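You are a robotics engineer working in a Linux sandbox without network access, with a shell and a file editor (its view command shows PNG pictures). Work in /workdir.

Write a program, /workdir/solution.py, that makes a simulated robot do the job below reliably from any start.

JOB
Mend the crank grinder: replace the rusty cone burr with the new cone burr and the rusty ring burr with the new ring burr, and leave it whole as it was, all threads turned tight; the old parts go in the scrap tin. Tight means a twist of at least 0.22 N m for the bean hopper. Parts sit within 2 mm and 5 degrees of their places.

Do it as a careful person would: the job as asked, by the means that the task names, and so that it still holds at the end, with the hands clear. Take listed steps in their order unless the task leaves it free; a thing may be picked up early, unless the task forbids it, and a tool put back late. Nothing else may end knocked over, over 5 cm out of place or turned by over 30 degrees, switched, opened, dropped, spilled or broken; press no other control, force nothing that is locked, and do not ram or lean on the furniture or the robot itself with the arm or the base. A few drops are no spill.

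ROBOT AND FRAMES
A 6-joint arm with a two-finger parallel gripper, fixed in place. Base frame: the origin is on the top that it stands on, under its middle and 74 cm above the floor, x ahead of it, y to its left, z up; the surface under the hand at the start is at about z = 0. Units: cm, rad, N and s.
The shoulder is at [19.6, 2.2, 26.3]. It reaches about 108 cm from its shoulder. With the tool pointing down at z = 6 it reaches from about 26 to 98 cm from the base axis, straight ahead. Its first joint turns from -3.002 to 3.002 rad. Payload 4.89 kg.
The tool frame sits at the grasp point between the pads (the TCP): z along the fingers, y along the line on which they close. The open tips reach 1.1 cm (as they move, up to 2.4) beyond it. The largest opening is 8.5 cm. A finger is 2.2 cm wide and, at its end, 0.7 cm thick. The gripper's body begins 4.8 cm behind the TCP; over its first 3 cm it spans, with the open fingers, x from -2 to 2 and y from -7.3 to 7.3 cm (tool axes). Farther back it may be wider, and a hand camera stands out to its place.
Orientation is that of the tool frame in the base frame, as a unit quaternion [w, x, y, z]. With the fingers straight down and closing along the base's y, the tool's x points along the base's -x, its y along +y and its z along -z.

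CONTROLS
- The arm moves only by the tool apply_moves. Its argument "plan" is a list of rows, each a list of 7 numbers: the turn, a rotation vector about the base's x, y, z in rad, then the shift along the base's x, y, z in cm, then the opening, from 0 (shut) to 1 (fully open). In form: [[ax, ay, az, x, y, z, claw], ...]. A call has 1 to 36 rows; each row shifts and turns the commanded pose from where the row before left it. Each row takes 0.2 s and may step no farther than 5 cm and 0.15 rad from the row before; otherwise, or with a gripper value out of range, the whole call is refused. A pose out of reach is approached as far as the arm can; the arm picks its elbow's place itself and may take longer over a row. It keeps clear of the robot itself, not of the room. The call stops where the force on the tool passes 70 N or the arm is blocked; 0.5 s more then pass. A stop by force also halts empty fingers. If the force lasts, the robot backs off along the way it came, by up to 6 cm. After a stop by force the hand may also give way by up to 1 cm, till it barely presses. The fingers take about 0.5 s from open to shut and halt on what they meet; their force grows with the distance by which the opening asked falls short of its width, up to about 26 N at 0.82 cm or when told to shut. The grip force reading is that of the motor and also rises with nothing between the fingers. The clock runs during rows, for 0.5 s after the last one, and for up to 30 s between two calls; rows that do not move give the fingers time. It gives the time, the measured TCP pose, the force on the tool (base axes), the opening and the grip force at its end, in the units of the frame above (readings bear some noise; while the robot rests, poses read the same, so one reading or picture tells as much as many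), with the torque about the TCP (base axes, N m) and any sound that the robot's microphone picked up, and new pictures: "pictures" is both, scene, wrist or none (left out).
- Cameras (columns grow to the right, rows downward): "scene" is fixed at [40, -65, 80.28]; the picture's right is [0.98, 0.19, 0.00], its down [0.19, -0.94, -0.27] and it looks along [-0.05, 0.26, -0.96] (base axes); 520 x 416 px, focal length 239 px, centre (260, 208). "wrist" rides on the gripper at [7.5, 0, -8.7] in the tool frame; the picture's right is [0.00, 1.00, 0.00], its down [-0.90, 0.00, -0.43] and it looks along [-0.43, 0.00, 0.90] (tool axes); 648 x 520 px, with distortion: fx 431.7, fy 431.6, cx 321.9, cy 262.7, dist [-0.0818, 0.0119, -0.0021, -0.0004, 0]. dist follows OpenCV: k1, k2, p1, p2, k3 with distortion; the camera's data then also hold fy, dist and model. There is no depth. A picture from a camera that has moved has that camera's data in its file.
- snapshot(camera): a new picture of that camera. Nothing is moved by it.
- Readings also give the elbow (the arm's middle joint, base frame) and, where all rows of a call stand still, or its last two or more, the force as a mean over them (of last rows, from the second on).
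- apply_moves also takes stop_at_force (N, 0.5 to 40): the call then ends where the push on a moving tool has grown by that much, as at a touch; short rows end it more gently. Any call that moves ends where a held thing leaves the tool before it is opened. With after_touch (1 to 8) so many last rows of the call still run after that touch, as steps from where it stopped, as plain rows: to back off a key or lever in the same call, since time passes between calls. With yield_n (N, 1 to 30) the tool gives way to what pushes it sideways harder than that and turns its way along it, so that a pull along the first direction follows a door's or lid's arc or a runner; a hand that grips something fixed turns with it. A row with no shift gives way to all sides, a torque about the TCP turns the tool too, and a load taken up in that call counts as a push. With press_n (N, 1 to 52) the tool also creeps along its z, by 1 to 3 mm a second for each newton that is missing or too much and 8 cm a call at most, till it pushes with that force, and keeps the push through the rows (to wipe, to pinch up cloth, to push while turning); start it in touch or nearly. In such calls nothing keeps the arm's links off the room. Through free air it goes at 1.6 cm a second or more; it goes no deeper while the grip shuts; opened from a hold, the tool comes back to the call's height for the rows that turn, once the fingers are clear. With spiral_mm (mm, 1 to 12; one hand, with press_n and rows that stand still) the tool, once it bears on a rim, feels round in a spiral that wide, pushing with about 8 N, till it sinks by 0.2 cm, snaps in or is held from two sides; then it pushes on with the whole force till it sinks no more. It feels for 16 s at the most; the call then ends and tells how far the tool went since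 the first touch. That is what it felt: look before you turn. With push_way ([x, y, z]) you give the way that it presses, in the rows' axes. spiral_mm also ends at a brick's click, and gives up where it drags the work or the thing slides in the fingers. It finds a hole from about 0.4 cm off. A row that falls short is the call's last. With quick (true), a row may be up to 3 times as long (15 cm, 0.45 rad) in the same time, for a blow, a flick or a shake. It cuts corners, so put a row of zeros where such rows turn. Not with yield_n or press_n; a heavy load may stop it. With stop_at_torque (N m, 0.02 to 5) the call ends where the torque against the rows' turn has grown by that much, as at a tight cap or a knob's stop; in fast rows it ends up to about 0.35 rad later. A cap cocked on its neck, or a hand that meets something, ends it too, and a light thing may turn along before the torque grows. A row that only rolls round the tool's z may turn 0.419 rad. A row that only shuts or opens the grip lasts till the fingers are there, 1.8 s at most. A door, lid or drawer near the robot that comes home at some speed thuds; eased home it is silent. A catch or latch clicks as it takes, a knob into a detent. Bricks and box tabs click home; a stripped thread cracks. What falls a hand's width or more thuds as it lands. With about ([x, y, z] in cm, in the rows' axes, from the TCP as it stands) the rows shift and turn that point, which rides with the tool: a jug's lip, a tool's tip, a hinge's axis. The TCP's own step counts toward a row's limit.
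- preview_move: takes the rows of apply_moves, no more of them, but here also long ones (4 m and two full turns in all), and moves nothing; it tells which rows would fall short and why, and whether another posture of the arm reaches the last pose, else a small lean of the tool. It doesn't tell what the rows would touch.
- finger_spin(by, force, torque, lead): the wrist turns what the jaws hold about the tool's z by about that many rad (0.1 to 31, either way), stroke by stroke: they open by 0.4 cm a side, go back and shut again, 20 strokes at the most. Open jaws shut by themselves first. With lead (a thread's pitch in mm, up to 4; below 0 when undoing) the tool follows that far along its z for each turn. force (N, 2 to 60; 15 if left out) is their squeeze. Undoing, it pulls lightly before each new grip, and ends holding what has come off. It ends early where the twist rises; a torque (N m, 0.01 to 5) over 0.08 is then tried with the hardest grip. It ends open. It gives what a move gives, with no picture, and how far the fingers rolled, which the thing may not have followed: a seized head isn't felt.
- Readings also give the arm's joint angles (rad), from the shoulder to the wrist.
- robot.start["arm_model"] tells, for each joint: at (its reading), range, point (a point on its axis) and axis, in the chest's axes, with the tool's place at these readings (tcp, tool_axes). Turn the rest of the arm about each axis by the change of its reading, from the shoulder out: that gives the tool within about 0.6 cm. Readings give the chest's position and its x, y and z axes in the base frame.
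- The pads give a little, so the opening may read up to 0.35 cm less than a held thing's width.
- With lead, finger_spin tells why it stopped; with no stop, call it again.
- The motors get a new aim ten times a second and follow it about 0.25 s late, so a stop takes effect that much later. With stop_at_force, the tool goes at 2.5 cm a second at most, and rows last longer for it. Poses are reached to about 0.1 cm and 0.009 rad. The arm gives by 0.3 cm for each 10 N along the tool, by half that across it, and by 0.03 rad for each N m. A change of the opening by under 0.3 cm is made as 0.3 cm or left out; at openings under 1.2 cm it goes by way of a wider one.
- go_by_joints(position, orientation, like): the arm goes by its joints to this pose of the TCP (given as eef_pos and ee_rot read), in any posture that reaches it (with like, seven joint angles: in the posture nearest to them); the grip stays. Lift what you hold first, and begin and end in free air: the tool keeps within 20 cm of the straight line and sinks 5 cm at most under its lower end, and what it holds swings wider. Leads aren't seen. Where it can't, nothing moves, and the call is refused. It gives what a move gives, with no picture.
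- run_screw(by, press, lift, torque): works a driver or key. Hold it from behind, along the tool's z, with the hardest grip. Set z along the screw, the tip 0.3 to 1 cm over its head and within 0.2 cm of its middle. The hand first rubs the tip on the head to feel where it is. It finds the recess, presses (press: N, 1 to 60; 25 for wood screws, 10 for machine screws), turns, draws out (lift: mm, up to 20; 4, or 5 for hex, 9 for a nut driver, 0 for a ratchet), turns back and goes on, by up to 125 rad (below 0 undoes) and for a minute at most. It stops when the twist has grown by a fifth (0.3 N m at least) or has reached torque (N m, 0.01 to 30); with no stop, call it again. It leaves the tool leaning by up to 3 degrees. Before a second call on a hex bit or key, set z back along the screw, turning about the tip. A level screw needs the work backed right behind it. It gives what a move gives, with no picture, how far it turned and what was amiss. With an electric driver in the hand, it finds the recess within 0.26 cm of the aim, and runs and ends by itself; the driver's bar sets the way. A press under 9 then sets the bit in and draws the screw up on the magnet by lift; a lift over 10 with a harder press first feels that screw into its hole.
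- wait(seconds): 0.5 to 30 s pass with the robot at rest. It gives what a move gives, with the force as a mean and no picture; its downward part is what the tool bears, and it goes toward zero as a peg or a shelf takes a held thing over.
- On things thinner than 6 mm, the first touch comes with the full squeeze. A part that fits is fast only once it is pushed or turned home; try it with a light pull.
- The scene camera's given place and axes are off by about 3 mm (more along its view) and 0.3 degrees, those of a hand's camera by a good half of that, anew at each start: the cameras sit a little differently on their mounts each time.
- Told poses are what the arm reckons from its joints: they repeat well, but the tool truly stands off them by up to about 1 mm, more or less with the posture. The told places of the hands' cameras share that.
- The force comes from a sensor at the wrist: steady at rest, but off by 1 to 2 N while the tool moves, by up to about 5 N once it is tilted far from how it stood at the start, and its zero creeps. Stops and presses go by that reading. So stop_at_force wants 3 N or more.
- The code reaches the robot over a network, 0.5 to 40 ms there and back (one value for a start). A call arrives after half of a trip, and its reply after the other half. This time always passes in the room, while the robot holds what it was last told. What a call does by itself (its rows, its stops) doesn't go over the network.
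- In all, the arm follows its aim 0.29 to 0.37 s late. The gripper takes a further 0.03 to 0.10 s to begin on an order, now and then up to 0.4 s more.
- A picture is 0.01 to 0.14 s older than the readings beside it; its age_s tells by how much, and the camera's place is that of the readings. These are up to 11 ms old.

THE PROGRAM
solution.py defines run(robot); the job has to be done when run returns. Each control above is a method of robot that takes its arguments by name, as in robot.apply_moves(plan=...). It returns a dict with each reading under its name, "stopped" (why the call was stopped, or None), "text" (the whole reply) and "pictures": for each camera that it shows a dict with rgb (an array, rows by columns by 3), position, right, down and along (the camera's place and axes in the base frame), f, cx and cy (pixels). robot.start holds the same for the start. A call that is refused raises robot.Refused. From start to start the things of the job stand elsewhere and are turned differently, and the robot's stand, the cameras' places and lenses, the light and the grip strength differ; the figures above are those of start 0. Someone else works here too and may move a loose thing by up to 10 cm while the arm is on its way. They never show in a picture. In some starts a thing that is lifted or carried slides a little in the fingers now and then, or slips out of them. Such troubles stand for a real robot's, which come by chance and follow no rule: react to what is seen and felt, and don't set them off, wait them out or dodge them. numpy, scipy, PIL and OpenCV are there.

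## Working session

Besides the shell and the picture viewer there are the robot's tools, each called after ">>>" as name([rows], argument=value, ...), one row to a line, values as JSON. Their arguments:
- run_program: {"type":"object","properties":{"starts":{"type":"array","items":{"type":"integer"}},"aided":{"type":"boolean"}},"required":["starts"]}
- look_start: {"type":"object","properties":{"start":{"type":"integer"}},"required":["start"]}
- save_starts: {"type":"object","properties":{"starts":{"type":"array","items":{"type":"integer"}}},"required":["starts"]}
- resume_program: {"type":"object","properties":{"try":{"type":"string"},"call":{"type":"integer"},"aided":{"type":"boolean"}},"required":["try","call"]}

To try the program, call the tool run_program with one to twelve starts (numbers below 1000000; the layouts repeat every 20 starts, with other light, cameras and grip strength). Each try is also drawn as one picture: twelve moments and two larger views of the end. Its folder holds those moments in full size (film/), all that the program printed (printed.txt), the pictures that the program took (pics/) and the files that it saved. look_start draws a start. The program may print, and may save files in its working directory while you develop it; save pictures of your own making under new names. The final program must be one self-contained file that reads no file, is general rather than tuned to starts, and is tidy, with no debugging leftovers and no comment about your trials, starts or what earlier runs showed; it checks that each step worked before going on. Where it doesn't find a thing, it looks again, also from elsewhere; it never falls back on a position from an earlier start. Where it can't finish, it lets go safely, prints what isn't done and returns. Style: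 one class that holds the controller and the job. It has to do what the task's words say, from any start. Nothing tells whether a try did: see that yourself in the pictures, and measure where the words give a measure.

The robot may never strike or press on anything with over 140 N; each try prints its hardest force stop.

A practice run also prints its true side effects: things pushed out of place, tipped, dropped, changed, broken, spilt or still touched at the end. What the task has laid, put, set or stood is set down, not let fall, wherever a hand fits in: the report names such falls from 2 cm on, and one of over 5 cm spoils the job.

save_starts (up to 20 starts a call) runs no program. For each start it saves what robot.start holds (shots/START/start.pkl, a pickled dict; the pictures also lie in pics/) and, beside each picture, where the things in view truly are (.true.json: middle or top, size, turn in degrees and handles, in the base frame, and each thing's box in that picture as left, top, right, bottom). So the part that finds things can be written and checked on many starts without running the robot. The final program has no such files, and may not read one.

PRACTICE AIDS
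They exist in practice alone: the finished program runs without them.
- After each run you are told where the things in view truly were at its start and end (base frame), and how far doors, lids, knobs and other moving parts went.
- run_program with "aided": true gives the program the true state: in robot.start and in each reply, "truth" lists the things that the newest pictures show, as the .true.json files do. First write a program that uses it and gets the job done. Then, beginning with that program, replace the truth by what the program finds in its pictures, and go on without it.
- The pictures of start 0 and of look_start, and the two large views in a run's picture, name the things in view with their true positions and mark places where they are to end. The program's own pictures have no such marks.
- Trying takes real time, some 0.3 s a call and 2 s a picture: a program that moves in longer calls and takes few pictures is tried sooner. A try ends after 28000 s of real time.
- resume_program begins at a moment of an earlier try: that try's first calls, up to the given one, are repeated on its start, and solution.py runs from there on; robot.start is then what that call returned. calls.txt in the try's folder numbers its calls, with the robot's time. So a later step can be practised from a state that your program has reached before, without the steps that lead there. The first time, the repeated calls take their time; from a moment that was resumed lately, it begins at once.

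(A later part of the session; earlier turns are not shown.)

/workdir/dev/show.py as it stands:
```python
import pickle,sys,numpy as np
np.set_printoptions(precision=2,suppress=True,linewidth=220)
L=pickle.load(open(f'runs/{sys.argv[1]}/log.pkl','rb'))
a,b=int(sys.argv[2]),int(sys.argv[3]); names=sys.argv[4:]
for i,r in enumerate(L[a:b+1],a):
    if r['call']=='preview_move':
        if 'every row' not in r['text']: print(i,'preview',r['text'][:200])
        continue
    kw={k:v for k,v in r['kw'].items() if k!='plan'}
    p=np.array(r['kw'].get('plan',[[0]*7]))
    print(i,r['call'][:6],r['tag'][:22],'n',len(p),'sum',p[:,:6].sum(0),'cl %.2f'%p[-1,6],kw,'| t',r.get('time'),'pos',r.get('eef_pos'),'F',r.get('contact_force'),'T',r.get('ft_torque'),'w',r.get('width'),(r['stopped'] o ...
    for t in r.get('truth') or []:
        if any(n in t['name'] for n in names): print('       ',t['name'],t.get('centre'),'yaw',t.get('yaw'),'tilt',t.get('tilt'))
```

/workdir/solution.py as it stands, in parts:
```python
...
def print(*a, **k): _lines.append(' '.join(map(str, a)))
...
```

```bash
cd /workdir && grep -h "turn:bean hopper -0.17" runs/0[3-5]*/trace.txt | sed 's/.*-0.17 \(\w*\) row \(\S*\).*Tz \(\S*\).*/\1 \3/' | sort -k2 -n | awk '{printf "%s ", ($1=="True"?"":"F") $2}'; echo; python3 dev/show.py 058_start131 133 136 | cut -c1-330;  python3 dev/show.py 056_start120 278 281 | cut -c1-330
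```

```text
-0.56 -0.55 -0.53 -0.47 -0.47 -0.45 -0.45 -0.44 -0.4 -0.38 -0.38 -0.3 -0.26 -0.21 -0.2 -0.12 -0.12 -0.06 0.01 0.02 0.03 0.03 0.04 0.04 0.05 0.05 0.06 0.06 0.06 0.06 0.06 0.06 0.07 0.07 0.07 0.07 0.11 0.11 0.15 0.2 0.22 0.25 0.26 0.32 0.37 0.4 0.53 0.57 
133 apply_  n 12 sum [-0.   -0.    0.    0.01  0.01 -5.7 ] cl 0.98 {'stop_at_force': 7} | t 761.6 pos [53.89, -29.24, 19.37] F [-0.2, -0.4, 0.9] T [0.08, -0.02, 0.0] w 8.47  []
134 apply_  n 1 sum [0. 0. 0. 0. 0. 0.] cl 0.00 {} | t 763.5 pos [53.89, -29.24, 19.42] F [-1.1, 3.0, 6.4] T [-0.45, 0.39, 0.42] w 5.88  []
135 apply_ turn:bean hopper n 35 sum [ 0.    0.   -0.17 -0.    0.    0.  ] cl 0.00 {'stop_at_torque': 0.32} | t 768.3 pos [54.04, -29.35, 19.37] F [0.9, 0.3, 1.1] T [-0.44, 0.44, 0.57] w 5.88 stopped in row 13: the torque grew by the amount asked; the commanded  []
136 apply_  n 1 sum [0. 0. 0. 0. 0. 0.] cl 0.83 {} | t 769.4 pos [54.04, -29.35, 19.37] F [-0.1, -0.3, 0.7] T [0.08, 0.01, -0.02] w 7.08  []
278 apply_  n 12 sum [-0.    0.    0.    0.01  0.   -5.69] cl 0.98 {'stop_at_force': 7} | t 586.7 pos [53.26, -18.53, 19.42] F [-0.1, 0.8, -1.0] T [-0.1, -0.01, 0.03] w 8.52  []
279 apply_  n 1 sum [0. 0. 0. 0. 0. 0.] cl 0.00 {} | t 588.5 pos [53.25, -18.59, 19.51] F [-1.5, 1.0, 2.4] T [-0.01, -0.11, 0.56] w 5.91  []
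280 apply_ turn:bean hopper n 35 sum [ 0.   -0.   -0.17 -0.    0.    0.  ] cl 0.00 {'stop_at_torque': 0.32} | t 592.6 pos [53.28, -18.6, 19.51] F [1.8, -1.7, -0.9] T [-0.82, 0.2, -0.38] w 5.91 stopped in row 14: the torque grew by the amount asked; the commanded  []
281 apply_  n 1 sum [0. 0. 0. 0. 0. 0.] cl 0.84 {} | t 593.6 pos [53.28, -18.6, 19.5] F [0.0, 0.5, -0.6] T [-0.05, 0.03, 0.04] w 7.08  []
```

```bash
cd /workdir && head -12 dev/tight.py; cat > dev/probe_tight.py <<'E'
import numpy as np
def yaws(robot):
    T = {t['name']: t for c in ('scene', 'wrist') for t in robot.snapshot(camera=c).get('truth') or [] if 'centre' in t}
    return [T[n]['yaw'] for n in ('bean hopper', 'crank grinder') if n in T]
def twist(robot, claw):
    v = [robot.apply_moves(plan=[[0, 0, 0, 0, 0, 0, claw]])['ft_torque'][2] for _ in range(14)]
    return np.mean(v), np.std(v) / np.sqrt(len(v))
def run(robot):
    w = robot.start['width'] / 8.5
    zero = twist(robot, w)[0]; print('open', round(zero, 2), yaws(robot))
    claw = 5.6 / 8.5
    robot.apply_moves(plan=[[0, 0, 0, 0, 0, 0, claw]])
    a = 0
    for step in (0, -0.01, -0.01, -0.01, -0.01, -0.01, 0.05, 0.01, 0.01, 0.01, 0.015, 0.015, 0.03, 0.05):
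        a += step
        robot.apply_moves(plan=[[0, 0, step / 3, 0, 0, 0, claw]] * 3)
        m, s = twist(robot, claw)
        print('%+.3f: %+.2f +-%.2f' % (a, m - zero, s), yaws(robot))
E
cp dev/probe_tight.py solution.py
```

```text
"""share of random resting poses near the grinder that have a clear grasp"""
from off import *
import sys,time
L=records('runs/032_start20'); base=L[30]
rng=np.random.default_rng(int(sys.argv[1])); res=[]
for n in range(int(sys.argv[2])):
    m=mender(base); m.robot=Fake(); m.aim=m.tool
    for p in m.parts: p.known=False
    part=[m.old_cone,m.old_ring,m.hopper][n%3]
    tilt=rng.choice([0,part.lying,np.pi],p=[0.2,0.7,0.1]); axes=S.rot([0,0,rng.uniform(0,7)])@S.rot([0,tilt,0])
    obst=[m.grinder,S.thing('w',S.TIN_WALLS,m.tin.place,m.tin.axes)]; sk=S.skin(part.shapes[0],0.4)
    def place(g):
```

>>> resume_program(try="056_start120", call=281, aided=true)

```text
start 120: the program ran to its end; ended at 795 s after 255 calls; force stops 0; side effects: grinder hopper is still touched; picture: runs/059_start120/film.png
truly, at the start (base frame, cm): new cone burr middle [46.0, -25.3, 2.8], turned 102.0 degrees; new ring burr middle [38.3, -0.6, 2.6], turned -154.0 degrees; bean hopper middle [53.4, -18.7, 17.8], turned -45.0 degrees; rusty cone burr middle [53.4, -18.7, 15.3], turned -45.0 degrees; rusty ring burr middle [53.4, -18.7, 15.1], turned -45.0 degrees; scrap tin top [63.6, -33.2, 1.5], turned -45.0 degrees; crank grinder middle [54.4, -17.7, 8.3], turned -45.0 degrees; grinder crank middle [62.5, -19.7, 8.1], turned to 0.0 degrees (shut 0.0, open 360.0)
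truly, at the end (base frame, cm): new ring burr middle [53.1, -18.7, 15.1], turned 130.0 degrees; bean hopper middle [53.2, -18.7, 17.7], turned -71.0 degrees; rusty cone burr middle [67.4, -30.9, 3.2], turned -98.0 degrees; rusty ring burr middle [62.4, -34.4, 3.0], turned -59.0 degrees; scrap tin top [63.9, -33.0, 1.5], turned -45.0 degrees; crank grinder middle [54.4, -17.8, 8.3], turned -52.0 degrees; grinder crank middle [62.1, -20.8, 8.1], turned to 0.0 degrees (shut 0.0, open 360.0); grinder repair board middle [54.3, -17.8, 0.6], turned -45.0 degrees; scrap tin middle [63.9, -33.0, 2.2], turned -45.0 degrees
truly, parts that move: grinder crank turns from 0 (shut) to 360 (open) degrees: 0 at the start, 0 to 0 on the way, 0 at the end
open 0.04 [-74.0, -53.0]
+0.000: -0.17 +-0.05 [-74.0, -54.0]
-0.010: -0.10 +-0.04 [-74.0, -54.0]
-0.020: -0.06 +-0.04 [-74.0, -54.0]
-0.030: +0.02 +-0.05 [-74.0, -54.0]
-0.040: +0.00 +-0.05 [-74.0, -54.0]
-0.050: +0.04 +-0.05 [-74.0, -54.0]
+0.000: -0.23 +-0.04 [-74.0, -54.0]
+0.010: -0.29 +-0.03 [-73.0, -53.0]
+0.020: -0.20 +-0.01 [-73.0, -53.0]
+0.030: -0.28 +-0.03 [-73.0, -53.0]
+0.045: -0.39 +-0.02 [-72.0, -53.0]
+0.060: -0.32 +-0.02 [-72.0, -53.0]
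+0.090: -0.17 +-0.06 [-72.0, -53.0]
+0.140: -0.30 +-0.02 [-71.0, -52.0]
```

```bash
cd /workdir && ls && ls runs | tail -5 && wc -l src/* && cat build.sh
```

```text
__pycache__
build.sh
dev
montage.py
pics
py
runs
shots
solution.py
src
src_033
src_039
src_041
src_045
src_056
start0
view
056_start131
056_start134
057_start121
058_start131
059_start120
  377 src/a_geometry.py
  163 src/b_arm.py
  202 src/c_vision.py
  250 src/d_finding.py
  332 src/e_job.py
 1324 total
#!/bin/bash
# ./build.sh final | dev [extra.py]
cd /workdir
cat src/a_*.py > /tmp/final.py; echo >> /tmp/final.py; cat src/[b-y]_*.py >> /tmp/final.py
if [ "$1" = final ]; then cp /tmp/final.py solution.py; else cat /tmp/final.py dev/logwrap.py dev/devtail.py $2 > solution.py; fi
python3 -m py_compile solution.py && wc -l /tmp/final.py
```

```bash
cd /workdir && cat src/a_geometry.py src/b_arm.py
```

```text
"""Replaces the rusty cone burr and ring burr of a crank grinder with the new ones.

Things are found by matching the edges of simple shapes against the camera pictures.
Lengths are in cm, angles in rad, forces in N.
"""
import heapq
from contextlib import suppress
from functools import lru_cache
from types import SimpleNamespace

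import cv2
import numpy as np
from scipy.spatial.transform import Rotation

UP = np.array([0.0, 0.0, 1.0])
DOWN = np.diag([-1.0, 1.0, -1.0])


def box(x, y, z, fillet=0.0, drawn=True, solid=True):
    """A box between the given limits: if drawn, its edges show; if solid, it hides and obstructs."""
    low, high = np.array([x, y, z], float).T
    return SimpleNamespace(is_box=True, middle=(low + high) / 2, half=(high - low) / 2,
                           fillet=fillet, drawn=drawn, solid=solid)


def lathe(outer, bore, rims):
    """A solid of revolution about z: its outer and inner profile and its sharp rims, as (z, radius)."""
    outer = np.array(outer, float)
    low, high, radius = outer[0, 0], outer[-1, 0], outer[:, 1].max()
    return SimpleNamespace(is_box=False, middle=UP * (low + high) / 2,
                           half=np.array([radius, radius, (high - low) / 2]),
                           outer=outer, bore=np.array(bore, float), rims=rims, drawn=True, solid=True)


# The grinder's frame lies on the table under the burr axis: x toward the crank, y toward the back.
BOARD_TOP, PLATE_TOP, SEAT, NECK_TOP = 1.1, 3.0, 13.6, 14.9
TABLE = box((-200, 200), (-200, 200), (-20, 0), drawn=False)
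BOARD = box((-24, 24), (-15.5, 17.5), (0, BOARD_TOP), 0.05)
LABEL = box((-22, -12), (-8.5, 10.5), (1.14, 1.15))
LEAFLET = [box((10, 56), (19 + 3 * k, 39 - 3 * k), (0, 9 * k + 9), drawn=False) for k in range(3)]
NECK = lathe([(SEAT, 2.57), (NECK_TOP, 2.57)], [(SEAT, 2.27), (NECK_TOP, 2.27)],
             [(NECK_TOP, 2.57), (NECK_TOP, 2.27)])
PLATE = box((-5.95, 5.95), (-6.47, 9.47), (BOARD_TOP, PLATE_TOP), 0.7)
HEAD = box((-4.17, 4.17), (-4.17, 8.64), (9.0, 13.52), 0.6)
GRINDER = [PLATE, HEAD, NECK, box((-3, 3), (3.5, 8.5), (PLATE_TOP, 9.0), drawn=False),
           box((4, 6.5), (4.7, 6.9), (5.5, 12), drawn=False), box((6, 9.6), (4.6, 7.0), (5.4, 7.9), drawn=False)]
TIN_RIM = box((-5.31, 5.31), (-7.31, 7.31), (1.84, 2.3), 0.14, solid=False)
TIN_FLOOR = box((-5.2, 5.2), (-7.2, 7.2), (0, 0.4), drawn=False)
TIN_WALLS = [box(x, y, (0, 2.2), drawn=False)
             for x, y in (((-5.5, -5.2), (-7.5, 7.5)), ((5.2, 5.5), (-7.5, 7.5)),
                          ((-5.5, 5.5), (-7.5, -7.2)), ((-5.5, 5.5), (7.2, 7.5)))]

# A part's frame lies in the middle of its underside.
HOPPER = lathe([(0, 2.97), (8, 2.96)], [(0, 2.6), (2.8, 2.6), (2.81, 1.68), (3.2, 1.68), (3.21, 2.66), (8, 2.66)],
               [(0, 2.97), (0, 2.6), (2.7, 2.94), (3.2, 1.68), (8, 2.96), (8, 2.66)])
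RING = lathe([(0, 2.15), (3, 2.15)], [(0, 1.49), (3, 1.79)], [(0, 2.15), (0, 1.49), (3, 2.15), (3, 1.79)])
CONE = lathe([(0, 1.4), (1.8, 0.8), (3.3, 0.8), (3.4, 0.7)], [(0, -1), (3.4, -1)], [(0, 1.4), (3.3, 0.8), (3.4, 0.7)])

# How each kind is handled: the height of the grip on it when taken from above, from the side and from
# below, how far the finger tips reach past that height, its tilt when it lies, and where its underside
# first meets the grinder and finally sits.
HOPPER_KIND = dict(shapes=[HOPPER], grip_heights=(5.0, 5.0, 3.0), bite=1.2, lying=np.pi / 2, meets=15.0, sits=13.8)
RING_KIND = dict(shapes=[RING], grip_heights=(2.35, 2.5, 0.8), bite=0.8, lying=np.pi / 2, meets=NECK_TOP, sits=SEAT,
                 key_period=np.pi, key_play=0.03, key_torque=0.2)
CONE_KIND = dict(shapes=[CONE], grip_heights=(2.6, 3.1, 0.5), bite=0.7, lying=1.75, meets=15.4, sits=SEAT,
                 key_period=np.pi / 3, key_play=0.13, key_torque=0.1)
THREAD_PITCH, THREAD_END = 0.3, 14.7
STROKE, MOST_SPIN = 5.3, 31
TIGHTENING_TORQUE, LOOSENING_TORQUE = 0.32, 0.7

# The hand and the arm.
FULL_OPENING = 8.5
CAMERA_PLACE = np.array([7.5, 0, -8.7])
CAMERA_SIGHT = np.array([-0.339, 0, 0.941])
MOUNT_SPREAD = (0.2, 0.2, 0.3, 0.004, 0.004, 0.004)
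PIVOT = np.array([6.0, 0, 26.3])
SHOULDER_OFFSET, WRIST_LENGTH, LINK_RADIUS = 13.4, 24.2, 6.0
WORK_RADII, FREE_RADII, MIDDLE_RADIUS = (29.0, 104.0), (45.0, 78.0), 62.0
EASY_STRETCH, MOST_STRETCH = 74.0, 81.0
MOST_ROLL, EASY_LEAN, MOST_LEAN = 2.7, np.radians(52), np.radians(72)
TRAVEL_HEIGHT, HOVER_HEIGHT, CLEAR_HEIGHT = 15.0, 19.5, 26.0
NEAR, FAR, OVERVIEW = 24.0, 36.0, 52.0

# Shares of an outline that the pictures must bear out.
FAINT, FAIR, GOOD = 0.28, 0.4, 0.55
RUST_REDNESS = 0.37
ATTEMPTS = 20

# Raised where a step went wrong and is to be tried again.
Setback = InterruptedError


def unit(v):
    return v / np.maximum(np.linalg.norm(v, axis=-1, keepdims=True), 1e-9)


def wrap(angle):
    return (angle + np.pi) % (2 * np.pi) - np.pi


def rot(vector):
    return Rotation.from_rotvec(vector).as_matrix()


def rotvec(matrix):
    return Rotation.from_matrix(matrix).as_rotvec()


def swing(a, b):
    """The smallest turn, as a rotation vector, that takes direction a to direction b."""
    normal = np.cross(a, b)
    return unit(normal) * np.arctan2(np.linalg.norm(normal), np.dot(a, b))


def grid(*axes):
    return np.stack(np.meshgrid(*axes, indexing="ij"), -1).reshape(-1, len(axes))


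def pose(place, axes):
    return SimpleNamespace(place=np.array(place, float), axes=axes)


def thing(name, shapes, place=(0, 0, 0), axes=np.eye(3), known=False, **more):
    return SimpleNamespace(name=name, shapes=shapes, place=np.array(place, float), axes=axes, known=known, **more)


def copy_of(body):
    return thing(body.name, body.shapes, body.place, body.axes)


def best_of(rated):
    """The best of the pairs (rating, candidate)."""
    return max(rated, key=lambda pair: pair[0])


def compose(a, b):
    return pose(to_world(a, b.place), a.axes @ b.axes)


def inverse(a):
    return pose(-a.place @ a.axes, a.axes.T)


def raised(a, height):
    return pose(a.place + UP * height, a.axes)


def backed(tool, length):
    return pose(tool.place - length * tool.axes[:, 2], tool.axes)


def put(body, at):
    body.place, body.axes = at.place.copy(), at.axes


def straightened(tool, place):
    """The tool at place, with its fingers straight down."""
    return pose(place, rot(swing(tool.axes[:, 2], -UP)) @ tool.axes)


def is_near(a, b, length, angle):
    return np.linalg.norm(a.place - b.place) < length and np.linalg.norm(rotvec(a.axes.T @ b.axes)) < angle


def middle_of(body):
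    return to_world(body, body.shapes[0].middle)


def solids(body):
    return [shape for shape in body.shapes if shape.solid]


def tilt_of(body):
    return np.arccos(np.clip(body.axes[2, 2], -1, 1))


def lean_of(tool):
    return np.pi - tilt_of(tool)


def to_local(body, points):
    return (points - body.place) @ body.axes


def to_world(body, points):
    return body.place + np.asarray(points, float) @ body.axes.T


def box_edges(shape, eye):
    """Points and tangents along the edges that bound a box as seen from eye."""
    offset, core = eye - shape.middle, shape.half - shape.fillet
    for k, i, j in ((0, 1, 2), (1, 2, 0), (2, 0, 1)):
        if core[k] < 1.5:
            continue
        tangent = np.eye(3)[k]
        steps = np.linspace(-1, 1, int(min(4 + 2 * core[k], 20))) * (core[k] - 1.0)
        for si, sj in ((-1, -1), (-1, 1), (1, -1), (1, 1)):
            if (si * offset[i] > shape.half[i]) != (sj * offset[j] > shape.half[j]):
                side = si * np.eye(3)[i] + sj * np.eye(3)[j]
                normal = unit(np.cross(tangent, offset - side * core))
                start = shape.middle + side * core + shape.fillet * normal * np.sign(normal @ side)
                yield start + steps[:, None] * tangent, np.tile(tangent, (len(steps), 1))


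def lathe_edges(shape, eye):
    """Points and tangents along the rims and the flanks of a solid of revolution."""
    for z, radius in shape.rims:
        a = np.linspace(0, 2 * np.pi, int(16 + 10 * radius), endpoint=False)
        yield (np.stack([radius * np.cos(a), radius * np.sin(a), z + 0 * a], 1),
               np.stack([-np.sin(a), np.cos(a), 0 * a], 1))
    for (z0, r0), (z1, r1) in zip(shape.outer, shape.outer[1:]):
        if z1 - z0 < 1.4:
            continue
        slope = (r1 - r0) / (z1 - z0)
        grazing = (r0 + slope * (eye[2] - z0)) / max(np.hypot(eye[0], eye[1]), 1e-6)
        if abs(grazing) < 0.9:
            count = int(2 + 2 * (z1 - z0) * np.hypot(eye[0], eye[1]) / np.linalg.norm(eye - shape.middle))
            steps = np.linspace(0.15, 0.85, count) * (z1 - z0)
            for a in np.arctan2(eye[1], eye[0]) + np.arccos(grazing) * np.array([-1, 1]):
                outward = np.array([np.cos(a), np.sin(a), 0.0])
                tangent = slope * outward + UP
                yield r0 * outward + z0 * UP + steps[:, None] * tangent, np.tile(unit(tangent), (count, 1))


def hides(shape, points, eye):
    """Which of the points the shape hides from eye."""
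    rays = unit(eye - points)
    if shape.is_box:
        half = np.maximum(shape.half - 0.3 * shape.fillet - 0.04, 0)
        ends = (shape.middle + np.array([-half, half])[:, None] - points) / np.where(rays == 0, 1e-9, rays)
        return np.maximum(ends.min(0).max(1), 0.1) < ends.max(0).min(1)
    size, nearest = np.linalg.norm(shape.half), ((shape.middle - points) * rays).sum(1, keepdims=True)
    close = np.linalg.norm(points + nearest * rays - shape.middle, axis=1) < size
    steps = nearest[close] + np.linspace(-size, size, 48)
    spots = points[close, None] + steps[..., None] * rays[close, None]
    radius, z = np.hypot(spots[..., 0], spots[..., 1]), spots[..., 2]
    within = (steps > 0.03) & (abs(z - shape.middle[2]) < shape.half[2] - 0.03)
    under_skin = within & (radius < np.interp(z, *shape.outer.T) - 0.03)
    past_bore = within & (radius > np.interp(z, *shape.bore.T) + 0.03)
    close[close] = under_skin.any(1) & past_bore.any(1)
    return close


def hidden(bodies, points, eye):
    covered = np.zeros(len(points), bool)
    for body in bodies:
        for shape in solids(body):
            covered |= hides(shape, to_local(body, points), to_local(body, eye))
    return covered


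def outline(body, eye, others=()):
    """The points and tangents of the body's edges that can be seen from eye; points in line count once."""
    pieces = [piece for shape in body.shapes if shape.drawn
              for piece in (box_edges if shape.is_box else lathe_edges)(shape, to_local(body, eye))]
    points, tangents = (np.concatenate(column) for column in zip(*pieces))
    points = to_world(body, points)
    seen = np.flatnonzero(~hidden([body, *others], points, eye))
    cells = np.round(unit(points[seen] - eye) * np.linalg.norm(body.place - eye) / 0.25) @ [1, 1e4, 1e8]
    seen = np.sort(seen[np.unique(cells, return_index=True)[1]])
    return points[seen], tangents[seen] @ body.axes.T


def distance(body, points):
    """How far the points lie outside the body; hollow parts count as filled."""
    local, gaps = to_local(body, points), []
    for shape in solids(body):
        beyond = abs(local - shape.middle) - shape.half
        if not shape.is_box:
            radius = np.interp(local[..., 2], *shape.outer.T)
            beyond = np.stack([np.hypot(local[..., 0], local[..., 1]) - radius, beyond[..., 2]], -1)
        gaps.append(np.linalg.norm(np.maximum(beyond, 0), axis=-1) + np.minimum(beyond.max(-1), 0))
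    return np.min(gaps, 0)


def finger_tip(opening):
    return 2.4 - 1.3 * (max(opening - 1.2, 0) / 7.3) ** 2


def finger_boxes(opening):
    """The pads and links of both fingers, in the tool frame."""
    tip, inner = finger_tip(opening), opening / 2
    limits = [(1.1, inner, inner + 0.75, tip - 3.75, tip),
              (0.9, inner + 0.7, inner + 1.3, tip - 3.75, tip - 0.8),
              (1.4, inner + 0.3, inner + 3.1, tip - 6, tip - 3.6),
              (2.0, inner, max(inner + 3.1, 6.3), -8, tip - 5.4)]
    return [box((-x, x), sorted((side * y0, side * y1)), (z0, z1))
            for x, y0, y1, z0, z1 in limits for side in (-1, 1)]


def corners(shape):
    return shape.middle + shape.half * grid((-1, 1), (-1, 1), (-1, 1))


def lowest_point(part, axes):
    """From a part's origin to the point on which it would rest if it were turned like axes."""
    axis = axes[:, 2]
    downhill = unit(axis * axis[2] - UP) * (abs(axis[2]) < 0.999)
    rim = part.shapes[0].outer @ np.stack([axis, downhill])
    return rim[rim[:, 2] < rim[:, 2].min() + 0.03].mean(0)


def leanings(tilts):
    """Frames whose z leans by each of the tilts, all the way round."""
    return [rot(UP * a) @ rot([0, tilt, 0]) for tilt in tilts
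            for a in np.linspace(0, 2 * np.pi, max(round(24 * np.sin(tilt)), 1), endpoint=False)]


def skin(shape, spacing):
    """Points all over a shape."""
    if shape.is_box:
        return shape.middle + grid(*(np.linspace(-half, half, 2 + int(2 * half / spacing)) for half in shape.half))
    z, a = grid(np.linspace(*shape.outer[[0, -1], 0], 2 + int(2 * shape.half[2] / spacing)),
                np.arange(16) * np.pi / 8).T
    radius = np.interp(z, *shape.outer.T)
    return np.stack([radius * np.cos(a), radius * np.sin(a), z], 1)


@lru_cache(maxsize=None)
def hand_points(opening):
    """Points all over the fingers, the gripper's body and the camera, in the tool frame."""
    body = [box((-2, 2), (-4, 4), (-8, -4.8)), box((-5.6, -3.4), (-1.7, 1.7), (-11.8, -7.3)),
            box((3.8, 10.1), (-1.4, 1.4), (-12, -8.2)), lathe([(-20, 4), (-8, 3.8)], [], [])]
    return np.vstack([skin(shape, 1.2) for shape in finger_boxes(opening)] + [skin(shape, 1.8) for shape in body])


def wrist_frame(place, along):
    """For a tool at place that points along: its axes with the last joint at zero, and the elbow's axis."""
    wrist = place - WRIST_LENGTH * along - PIVOT
    bearing = np.arctan2(wrist[1], wrist[0]) - np.arcsin(min(SHOULDER_OFFSET / np.hypot(wrist[0], wrist[1]), 1))
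    sideways = np.array([-np.sin(bearing), np.cos(bearing), 0])
    x = unit(np.cross(sideways, along))
    return np.stack([x, np.cross(along, x), along], 1), sideways


def roll_of(tool):
    """The angle of the last joint."""
    return rotvec(wrist_frame(tool.place, tool.axes[:, 2])[0].T @ tool.axes)[2]


def wrist_joints(tool):
    """The places of the wrist's joints, from the hand to the forearm's end."""
    axes, sideways = wrist_frame(tool.place, tool.axes[:, 2])
    wrist = backed(tool, WRIST_LENGTH).place
    return wrist + np.cumsum([0 * UP, 10 * axes[:, 0], -SHOULDER_OFFSET * sideways], 0)


def stretch_of(tool):
    """How far the forearm's end is from the shoulder."""
    return np.linalg.norm(wrist_joints(tool)[-1] - PIVOT)


def link_points(tool):
    """Points along the middle of the wrist's links and the lower forearm."""
    joints = list(wrist_joints(tool))
    joints.append(joints[-1] + 15 * unit(PIVOT + 39 * UP - joints[-1]))
    return np.vstack([np.linspace(a, b, 4) for a, b in zip(joints, joints[1:])])


def path(start, goal, step, turn):
    """Poses from start to goal that go round the arm's base and keep the wrist's roll within its range."""
    def state(tool):
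        x, y, z = tool.place
        return np.array([np.hypot(x, y), np.arctan2(y, x), z, roll_of(tool), *swing(-UP, tool.axes[:, 2])])

    def poses(count):
        for radius, bearing, z, roll, *lean in np.linspace(state(start), state(goal), count + 1):
            place = np.array([radius * np.cos(bearing), radius * np.sin(bearing), z])
            yield pose(place, wrist_frame(place, rot(lean) @ -UP)[0] @ rot(UP * roll))

    rough = rows_along(list(poses(8)))
    most = max(np.linalg.norm(rough[:, 3:], axis=1).max() / step, np.linalg.norm(rough[:, :3], axis=1).max() / turn)
    return list(poses(int(8 * most) + 1))


def rows_along(poses):
    return np.array([[*rotvec(b.axes @ a.axes.T), *(b.place - a.place)] for a, b in zip(poses, poses[1:])])

class GrinderMender:
    """Sees the grinder and its parts, moves the arm and does the repair."""

    def __init__(self, robot):
        self.robot = robot
        self.mount = np.zeros(6)
        self.chance = np.random.default_rng(0)
        self.setbacks = 0
        self.claw = 1.0
        self.held = self.grip = self.tool = self.opening = None
        self.read(robot.start)
        self.aim = self.tool
        self.table = thing("table", [TABLE], known=True)
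        self.board = thing("board", [BOARD, LABEL])
        self.leaflet = thing("leaflet", LEAFLET)
        self.grinder = thing("grinder", GRINDER)
        self.tin = thing("scrap tin", [TIN_RIM, TIN_FLOOR, *TIN_WALLS])
        self.parts = [thing(name, rusty="rusty" in name, settled=False, views=[], **kind) for name, kind in (
            ("bean hopper", HOPPER_KIND), ("rusty ring burr", RING_KIND), ("rusty cone burr", CONE_KIND),
            ("new cone burr", CONE_KIND), ("new ring burr", RING_KIND))]
        self.hopper, self.old_ring, self.old_cone, self.new_cone, self.new_ring = self.parts

    def standing(self, *without):
        """The things known to stand on the board or the table."""
        left_out = [body.name for body in (*without, self.held) if body]
        return [body for body in (self.grinder, self.tin, self.leaflet, *self.parts)
                if body.known and body.name not in left_out]

    # Moving

    def read(self, reply):
        w, x, y, z = reply["ee_rot"]
        self.tool = pose(reply["eef_pos"], Rotation.from_quat([x, y, z, w]).as_matrix())
        self.opening = reply["width"]
        if self.held:
            put(self.held, compose(self.tool, self.grip))

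    def grips(self, part):
        """Whether the fingers stand as far apart as the part is wide or long."""
        heights, radii = part.shapes[0].outer.T
        return 2 * min(*radii, heights[-1] / 2) - 0.4 < self.opening < 2 * radii.max() + 0.9

    def send(self, rows, **options):
        """Runs the rows and gives the reply; anything but a clean run or a touch asked for is a setback."""
        reply = self.robot.apply_moves(plan=[[*map(float, row), self.claw] for row in rows], **options)
        self.read(reply)
        aim, stopped = self.aim, reply["stopped"] or ""
        for row in rows:
            aim = pose(aim.place + row[3:], rot(row[:3]) @ aim.axes)
        lag, twist = self.tool.place - aim.place, rotvec(self.tool.axes @ aim.axes.T)
        led = stopped or "press_n" in options
        followed = not led and np.linalg.norm(lag) < 0.5 and np.linalg.norm(twist) < 0.05
        self.aim = pose(aim.place + 0.4 * lag, rot(0.4 * twist) @ aim.axes) if followed else self.tool
        if self.held and "left the tool" in stopped:
            self.read(self.robot.wait(seconds=1))
        if self.held and not self.grips(self.held):
            self.held.known, self.held = False, None
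            raise Setback("it slipped out of the fingers")
        if any(sign in stopped for sign in ("left the tool", "limit", "blocked")):
            raise Setback(stopped)
        if not led and np.linalg.norm(lag) > 1.5:
            raise Setback("the arm fell short")
        return reply

    def follow(self, poses, **options):
        """Moves through the poses; tells whether a touch ended the move."""
        rows = rows_along(poses)
        return any(self.send(rows[k:k + 36], **options)["stopped"] for k in range(0, len(rows), 36))

    def move(self, goal, step=3.5, **options):
        return self.follow(path(self.aim, goal, step, 0.14), **options)

    def set_opening(self, opening):
        claw = float(np.clip(opening / FULL_OPENING, 0, 1))
        if claw != self.claw:
            self.claw = claw
            self.send(np.zeros((1, 6)))

    def screw_in(self, angle):
        """Turns the hopper down its thread by that angle at most; tells whether it became tight."""
        stopped = None
        while not stopped and angle > 1:
            reply = self.robot.finger_spin(by=angle, force=30, lead=10 * THREAD_PITCH, torque=TIGHTENING_TORQUE)
            angle -= max(abs(reply.get("fingers rolled", 0)), 5)
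            stopped = reply["stopped"]
            self.read(reply)
        self.aim, self.claw = self.tool, min(self.opening / FULL_OPENING, 1.0)
        return "torque asked" in (stopped or "")

    # Planning

    def gaps(self, tools, opening, bodies, load=False):
        """How far hand, wrist and, with load, the held part stay from each of the bodies at all these poses."""
        points = hand_points(round(opening, 1))
        if load and self.held:
            points = np.vstack([points, to_world(self.grip, skin(self.held.shapes[0], 1.2))])
        points = np.vstack([to_world(tool, points) for tool in tools])
        links = np.vstack([link_points(tool) for tool in tools])
        return np.array([min(distance(body, points).min(), distance(body, links).min() - LINK_RADIUS)
                         for body in bodies])

    def obstacles(self, *without):
        return [self.table, *[self.board] * self.board.known, *self.standing(*without)]

    def route(self, goal):
        """The corners of a way up, across and down to goal."""
        far = np.linalg.norm((goal.place - self.aim.place)[:2]) > 4
        height = max(self.aim.place[2], goal.place[2], TRAVEL_HEIGHT * far)
        while True:
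            ends = [raised(end, height - end.place[2]) for end in (self.aim, goal)]
            if height > 45 or self.gaps(path(*ends, 2, 0.3), self.opening, self.obstacles(), True).min() > 2:
                return [*ends, goal]
            height += 1.5

    def travel(self, goal):
        """Goes to goal by its route, and feels its way on the last stretch down."""
        for corner in self.route(goal):
            sinking = corner.place[2] < min(self.aim.place[2] - 1, CLEAR_HEIGHT)
            options = dict(stop_at_force=12) if sinking else {}
            if not is_near(self.aim, corner, 0.1, 0.01) and self.move(corner, **options):
                raise Setback("the hand met something on its way")

    def reaches(self, goal, standoff):
        turns = [self.aim, *self.route(backed(goal, standoff)), goal]
        poses = [self.aim] + [p for a, b in zip(turns, turns[1:]) for p in path(a, b, 12, 0.6)[1:]]
        reply = self.robot.preview_move(plan=[[*map(float, row), self.claw] for row in rows_along(poses)[:36]])
        return "row" not in str(reply.get("would fall short"))

    def choose(self, options, standoff=0.0, least=0.08, target=None):
        """The best of the options (cost, tool pose, openings) that the arm reaches with the hand clear.

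        The hand comes in along its fingers from standoff, at the first of the openings, round target.
        """
        bodies, roll_now = self.obstacles(target), roll_of(self.aim)
        queue = []
        for k, (cost, tool, _) in enumerate(options):
            if lean_of(tool) < MOST_LEAN and abs(roll := roll_of(tool)) < MOST_ROLL:
                strain = 0.1 * abs(roll - roll_now) + 0.1 * roll ** 2 + 40 * max(lean_of(tool) - EASY_LEAN, 0)
                variety = self.chance.random() * min(self.setbacks, 3) * 0.5
                queue.append((cost + strain + variety, k, False))
        heapq.heapify(queue)
        previews = 0
        while queue and previews < 60:
            cost, k, clear = heapq.heappop(queue)
            _, tool, openings = options[k]
            if clear:
                previews += 1
                if self.reaches(tool, standoff):
                    return tool, openings[0]
                continue
            if self.gaps([tool], openings[0], bodies).min() <= least:
                continue
            way = [backed(tool, length) for length in np.linspace(0, standoff, 3)]
            way += [raised(way[-1], height) for height in (4, 8)]
            if (stretch := max(map(stretch_of, way))) > MOST_STRETCH:
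                continue
            gaps = np.minimum(self.gaps(way, openings[0], bodies), self.gaps([tool], openings[-1], bodies))
            if gaps.min() > least and (not target or self.gaps(way[:2], openings[0], [target])[0] > 0.1):
                cost += 0.7 * (np.maximum(least + 1.5 - gaps, 0) ** 2).sum() + 0.2 * max(stretch - EASY_STRETCH, 0)
                heapq.heappush(queue, (cost, k, True))
        raise Setback("the hand finds no clear way")
```

```bash
cd /workdir && cat src/e_job.py
```

```text
    # Handling

    def standoff(self, part):
        """How far the hand must draw back for its tips to be well clear of the part."""
        return 2 * part.shapes[0].half[2] - part.grip_heights[0] + part.bite + 2.5

    def skew(self):
        """The angle between the held part's axis and the fingers."""
        return np.arccos(np.clip(-self.grip.axes[2, 2], -1, 1))

    def holds(self, part):
        """How the fingers can hold the part: across its axis, best from above, or if need be by its two ends.

        Each hold is a cost, the fingers' closing line and direction, the place of their tips, and the width.
        """
        axis, shape = part.axes[:, 2], part.shapes[0]
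        level = unit(np.cross(UP if abs(axis[2]) < 0.999 else [1, 0, 0], axis))
        seated = self.on_axis(part, 0.5) and tilt_of(part) < 0.1
        for around in np.arange(24) * np.pi / 12:
            across = rot(axis * around) @ level
            for slant in [0] if seated else np.radians(np.arange(-170, 181, 10)):
                along = -rot(across * slant) @ axis
                if along[2] > -np.cos(MOST_LEAN):
                    continue
                best = np.interp(abs(slant), (0, part.lying, np.pi), part.grip_heights)
                heights = (best, best - 0.8, part.grip_heights[2]) if 0.7 < abs(slant) < 2.0 else [best]
                pad = min(1.1 / max(abs(np.sin(slant)), 0.3), part.bite / max(np.cos(slant), 0.01))
                depth = 1.1 * abs(np.cross(across, along)[2]) - part.bite * along[2]
                for height, higher in grid(heights, np.arange(0, max(depth - 0.05, 0.1), 0.3) if slant else [0]):
                    cost = 0.3 * abs(slant) + (0 if part.rusty else 3 * bool(slant) + 8 * abs(slant))
                    cost += 2 * higher + 4 * abs(height - best)
                    tips = part.place + height * axis + part.bite * along + higher * UP
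                    yield cost, across, along, tips, 2 * np.interp(height - pad, *shape.outer.T)
            for way, past in grid((-1, 1), (0.4, 0)) if part is not self.hopper else ():
                cost = (12 if part.rusty else 30) - past
                yield cost, way * axis, across, middle_of(part) + past * across, 2 * shape.half[2]

    def grasps(self, part):
        options = []
        for cost, closing, along, tips, width in self.holds(part):
            tool = pose(tips - finger_tip(width) * along, np.stack([np.cross(closing, along), closing, along], 1))
            cost += (1.0 if part.rusty else 0.5) * lean_of(tool)
            options += [(cost + 1.5 / spare, tool, [min(width + spare, FULL_OPENING), width])
                        for spare in (2.4, 1.1, 0.6)]
        return options

    def grasp(self, part):
        """Brings the open fingers round the part, after a last look at it, and shuts them on it."""
        standoff = self.standoff(part)
        goal, opening = self.choose(self.grasps(part), standoff, target=part)
        self.set_opening(opening)
        self.travel(backed(goal, standoff))
        view, before, seen = self.look(), part.place, copy_of(part)
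        stayed = self.track([view])
        for body, views in ((seen, [view]), (part, [*part.views, view])):
            self.fit(views, [(body, (0.1, 0.1, 0.1, 1e-3, 1e-3, 1e-4))], self.standing(), reach=3)
        if not stayed or self.rating([view], seen, self.standing())[0] < FAINT:
            raise Setback("something has been moved")
        goal.place += part.place - before
        self.move(backed(goal, standoff - 1))
        if self.move(goal, 0.5, stop_at_force=7):
            raise Setback("the hand met something on its way in")
        self.set_opening(0)
        if not self.grips(part):
            raise Setback("the fingers missed it")

    def unscrew(self):
        """Turns the gripped hopper well past the end of its thread, and only then pulls at it.

        One that has only dropped into its thread binds there, and is first turned in a little.
        """
        hopper = self.hopper
        turns = round((THREAD_END - np.clip(hopper.place[2], hopper.sits, THREAD_END)) / THREAD_PITCH)
        if turns < 2:
            self.screw_in(1.5)
        for _ in range(turns + 1):
            self.set_opening(FULL_OPENING - 1)
            self.turn(hopper, roll_of(self.aim) - STROKE / 2, 0.148)
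            self.set_opening(0)
            if self.turn(hopper, STROKE, 0.148, THREAD_PITCH, stop_at_torque=LOOSENING_TORQUE):
                raise Setback("it binds in its thread")
        if self.move(raised(self.aim, 0.8), 0.1, stop_at_force=6):
            raise Setback("it has not come off its thread")

    def pick_up(self, part):
        """Takes the part, which the fingers centre and square between them, off its thread if it has one."""
        self.grasp(part)
        part.settled = False
        axis = part.axes[:, 2] @ self.tool.axes
        if abs(axis[1]) < 0.7:
            axis, sideways = unit(axis * [1, 0, 1]), np.array([0, 1, 0])
        else:
            axis, sideways = np.sign(axis[1]) * np.array([0, 1, 0]), np.array([1, 0, 0])
        axes = np.stack([np.cross(sideways, axis), sideways, axis], 1)
        middle = to_local(self.tool, middle_of(part)) * [1, 0, 1]
        self.grip = pose(middle - axes @ part.shapes[0].middle, axes)
        if part is self.hopper and self.on_axis(part, 0.5):
            self.unscrew()
        self.held = part
        self.move(backed(self.aim, self.standoff(part)), 2)

    def bring_over(self, targets, height):
        """Carries the held part to that height over the best of the targets (cost, pose), and gives that one."""
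        part, standoff = self.held, self.standoff(self.held)
        options = [(cost, compose(target, inverse(self.grip)), [min(self.opening + 1.2, FULL_OPENING), self.opening])
                   for cost, target in targets]
        goal, _ = self.choose(options, standoff)
        target, grip = compose(goal, self.grip), self.grip
        self.travel(raised(goal, height))
        if not self.track([self.look()]):
            raise Setback("something has been moved")
        if not is_near(grip, self.grip, 0.4, 0.07):
            raise Setback(f"the {part.name} has shifted in the fingers")
        return target

    def lower(self, target, beyond, force=4):
        """Lowers the held part till it touches, at most beyond target; tells how far above target it is then."""
        goal = compose(target, inverse(self.grip))
        above = self.aim.place[2] - goal.place[2]
        touched = False
        if above > 1.5:
            self.move(raised(goal, above - 0.3))
            touched = self.move(raised(goal, 0.7), 0.5, stop_at_force=force + 1)
        if not touched:
            self.move(raised(goal, -beyond), 0.2, stop_at_force=force)
        return self.held.place[2] - target.place[2]

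    def let_go(self, part):
        self.held, part.known = None, True
        self.set_opening(self.opening + 1.2)
        self.move(backed(self.aim, self.standoff(part)), 2)

    def crampedness(self, point):
        """How little room the wrist has at this point, for the arm's reach and for the things round it."""
        room = min(distance(body, point) for body in self.standing())
        return abs(np.linalg.norm(point[:2]) - MIDDLE_RADIUS) / 5 + 0.6 * max(10 - room, 0)

    def set_down(self, spots, liked, neighbours, room_wanted):
        """Sets the held part on a spot near liked with room round it.

        It is stood up if the hand can, and else laid so that the hand can take it again from beyond its top.
        """
        part = self.held
        room = np.min([distance(body, spots + UP) for body in neighbours], 0)
        costs = 0.6 * np.maximum(room_wanted - room, 0) + np.linalg.norm(spots - liked, axis=1) / room_wanted ** 1.5
        targets = []
        for k in [k for k in np.argsort(costs) if room[k] > part.shapes[0].half[0] + 0.4][:12]:
            for tilt, yaw in grid((0, part.lying, -part.lying, np.pi), np.arange(16) * np.pi / 8):
                axes = rot(UP * yaw) @ rot([0, tilt, 0])
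                penalty = 5 * abs(tilt) + self.crampedness(spots[k] + 14 * (axes[:, 2] + UP)) if tilt else 0
                target = pose(spots[k] - lowest_point(part, axes), axes)
                targets += [(costs[k] + penalty + 10 * lift, raised(target, lift)) for lift in (0.1, 0.6)]
        if self.lower(self.bring_over(targets, self.standoff(part)), 2.0) > 0.7:
            raise Setback("something is in the way")
        self.let_go(part)

    def in_tin(self, point):
        x, y, z = to_local(self.tin, point)
        return abs(x) < TIN_FLOOR.half[0] and abs(y) < TIN_FLOOR.half[1] and z < 5

    def park(self):
        spots = to_world(self.board, grid(np.arange(-20, 21, 2), np.arange(-11.5, 14, 2), [BOARD_TOP]))
        self.set_down(spots[[not self.in_tin(spot) for spot in spots]], self.held.place, self.standing(), 11)

    def scrap(self):
        part = self.held
        spots = to_world(self.tin, grid(np.arange(-2, 3), np.arange(-4, 5), [0.4]))
        liked = to_world(self.tin, (0, -3 if part is self.old_ring else 3, 0))
        self.set_down(spots, liked, self.standing(self.tin), 4)
        part.settled = True

    def bring_to_axis(self):
        """Lowers the held part onto the burr axis, with room left for the wrist to turn it.

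        If it lands on a rim, the hand feels round for the way in.
        """
        part = self.held
        seat = raised(self.grinder, part.sits)
        targets = [pose(seat.place, rot(UP * yaw)) for yaw in np.arange(24) * np.pi / 12]
        targets = [(0, target) for target in targets if 0.6 < abs(roll_of(compose(target, inverse(self.grip)))) < 2.3]
        target = self.bring_over(targets, HOVER_HEIGHT - part.sits)
        rim = pose(self.grinder.place + UP * part.meets, target.axes)
        if self.lower(rim, part.meets - part.sits + 0.4, 5) > -0.15:
            self.send(np.zeros((2, 6)), press_n=8, spiral_mm=4)
        if part.place[2] > part.meets + 0.4:
            raise Setback("it does not go in")

    def turn(self, part, angle, step, pitch=0.0, **options):
        """Turns the hand about the part's place, rising by pitch a turn; tells whether it met a stop."""
        start, offset = self.aim, self.aim.place - part.place
        return self.follow([pose(part.place + rot(UP * a) @ offset + UP * pitch * a / (2 * np.pi),
                                 rot(UP * a) @ start.axes)
                            for a in np.linspace(0, angle, int(abs(angle) / step) + 2)], **options)

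    def seat(self):
        """Turns the held burr under a light push till its key catches, and seats it in the middle of its play."""
        part = self.held
        self.bring_to_axis()
        way = np.sign(roll_of(self.aim))
        most = part.key_period + 2 * part.key_play + 0.15
        if not self.turn(part, way * most, 0.045, press_n=4, stop_at_torque=part.key_torque):
            raise Setback("its key does not catch")
        self.turn(part, -way * part.key_play, 0.04)
        self.move(raised(self.aim, min(part.sits - part.place[2], 0) - 0.5), 0.2, stop_at_force=5)
        if part.place[2] > part.sits + 0.8:
            raise Setback("it does not go home")
        self.let_go(part)
        part.settled = True

    def screw_on(self):
        hopper = self.held
        self.bring_to_axis()
        self.held, hopper.known = None, True
        if self.skew() > 0.02 or abs(self.grip.place[0]) > 0.1:
            self.set_opening(FULL_OPENING - 1)
            self.move(straightened(self.aim, [*hopper.place[:2], self.aim.place[2]]))
        hopper.settled = self.screw_in(MOST_SPIN)
        put(hopper, raised(self.grinder, hopper.sits))
        self.let_go(hopper)

    def tighten(self):
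        """Screws the hopper on, then takes it afresh and turns it further; tells whether it is tight."""
        if not self.advance(self.hopper, self.fit_in, self.is_installed):
            return False
        self.grasp(self.hopper)
        tight = self.turn(self.hopper, -0.17, 0.005, stop_at_torque=TIGHTENING_TORQUE)
        if not tight:
            self.screw_in(MOST_SPIN)
        self.let_go(self.hopper)
        return tight

    def fit_in(self):
        """Installs the held part; one that is held askew is first stood up, to be taken again from above."""
        if self.skew() > 0.1:
            self.park()
        elif self.held is self.hopper:
            self.screw_on()
        else:
            self.seat()

    # The job

    def is_parked(self, part):
        return (tilt_of(part) < 0.1 and part.place[2] < BOARD_TOP + 0.3
                and all(distance(body, middle_of(part)) > 5 for body in self.standing(part)))

    def is_scrapped(self, part):
        """Whether the part lies in the tin; one that fell in is set down anew, if the hand can take it."""
        points = to_local(self.tin, to_world(part, skin(part.shapes[0], 1.2)))
        inside = (abs(points[:, :2]) < TIN_FLOOR.half[:2] + 0.2).all() and points[:, 2].min() < 1.0
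        return inside and (part.settled or self.setbacks > ATTEMPTS / 2)

    def is_installed(self, part):
        return (part.settled and self.on_axis(part, 0.2) and tilt_of(part) < 0.06
                and abs(part.place[2] - part.sits) < 0.3)

    def back_off(self):
        """Frees the hand after a setback, and takes it to where the arm is neither folded nor stretched."""
        if not self.held and self.opening > 0.8:
            self.set_opening(max(self.opening + 1.5 * (self.claw == 0), self.claw * FULL_OPENING))
        wrist = backed(self.aim, WRIST_LENGTH).place * [1, 1, 0]
        shift = unit(wrist) * np.clip(np.linalg.norm(wrist), *FREE_RADII) - wrist
        for eased in (pose(self.aim.place + shift, self.aim.axes), straightened(self.aim, self.aim.place + shift / 2)):
            way = path(self.aim, eased, 2, 0.3)
            if np.linalg.norm(shift) > 1 and self.gaps(way, self.opening, self.obstacles(), True).min() > 2:
                self.move(eased, stop_at_force=12)
                break
        if self.aim.place[2] < CLEAR_HEIGHT and stretch_of(backed(self.aim, 5)) < MOST_STRETCH:
            self.move(backed(self.aim, 5), 2)

    def advance(self, part, deliver, is_done):
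        """Tells whether the part is seen to be where it belongs; if it is not, takes it and delivers it."""
        self.find_fixtures()
        if not self.held:
            self.locate(part)
            if is_done(part):
                return True
            self.pick_up(part)
        deliver()
        return False

    def carry_out(self, task, action, *details):
        """Repeats the action, backing off after any setback, till it tells that the task is done."""
        self.setbacks = 0
        for _ in range(ATTEMPTS):
            try:
                if action(*details):
                    return
            except Setback as reason:
                print(f"Trying again to {task}: {reason}.")
                self.setbacks += 1
                with suppress(Setback):
                    self.back_off()
        raise RuntimeError("too many setbacks")

    def withdraw(self):
        """Sets down whatever is still held and takes the open hand away."""
        for _ in range(3):
            try:
                self.back_off()
                if self.held:
                    self.park()
                self.set_opening(FULL_OPENING)
                self.move(raised(self.aim, max(32 - self.aim.place[2], 0)))
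                return
            except (Setback, self.robot.Refused):
                self.setbacks += 1
        print("The hand could not be taken clear.")

    def mend(self):
        scrapping, fitting = (self.scrap, self.is_scrapped), (self.fit_in, self.is_installed)
        steps = [("find the grinder and its parts", self.survey),
                 ("take the hopper off", self.advance, self.hopper, self.park, self.is_parked),
                 ("put the rusty ring burr in the tin", self.advance, self.old_ring, *scrapping),
                 ("put the rusty cone burr in the tin", self.advance, self.old_cone, *scrapping),
                 ("fit the new cone burr", self.advance, self.new_cone, *fitting),
                 ("fit the new ring burr", self.advance, self.new_ring, *fitting),
                 ("screw the hopper on tight", self.tighten),
                 ("check that the rusty ring burr is still in the tin", self.advance, self.old_ring, *scrapping),
                 ("check that the rusty cone burr is still in the tin", self.advance, self.old_cone, *scrapping)]
        try:
            while steps:
                self.carry_out(*steps[0])
                steps.pop(0)
            print("The grinder is mended.")
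        except (RuntimeError, self.robot.Refused) as reason:
            print(f"Stopped: {reason}. Not done: {'; '.join(step[0] for step in steps)}.")
        self.withdraw()


def run(robot):
    GrinderMender(robot).mend()
```

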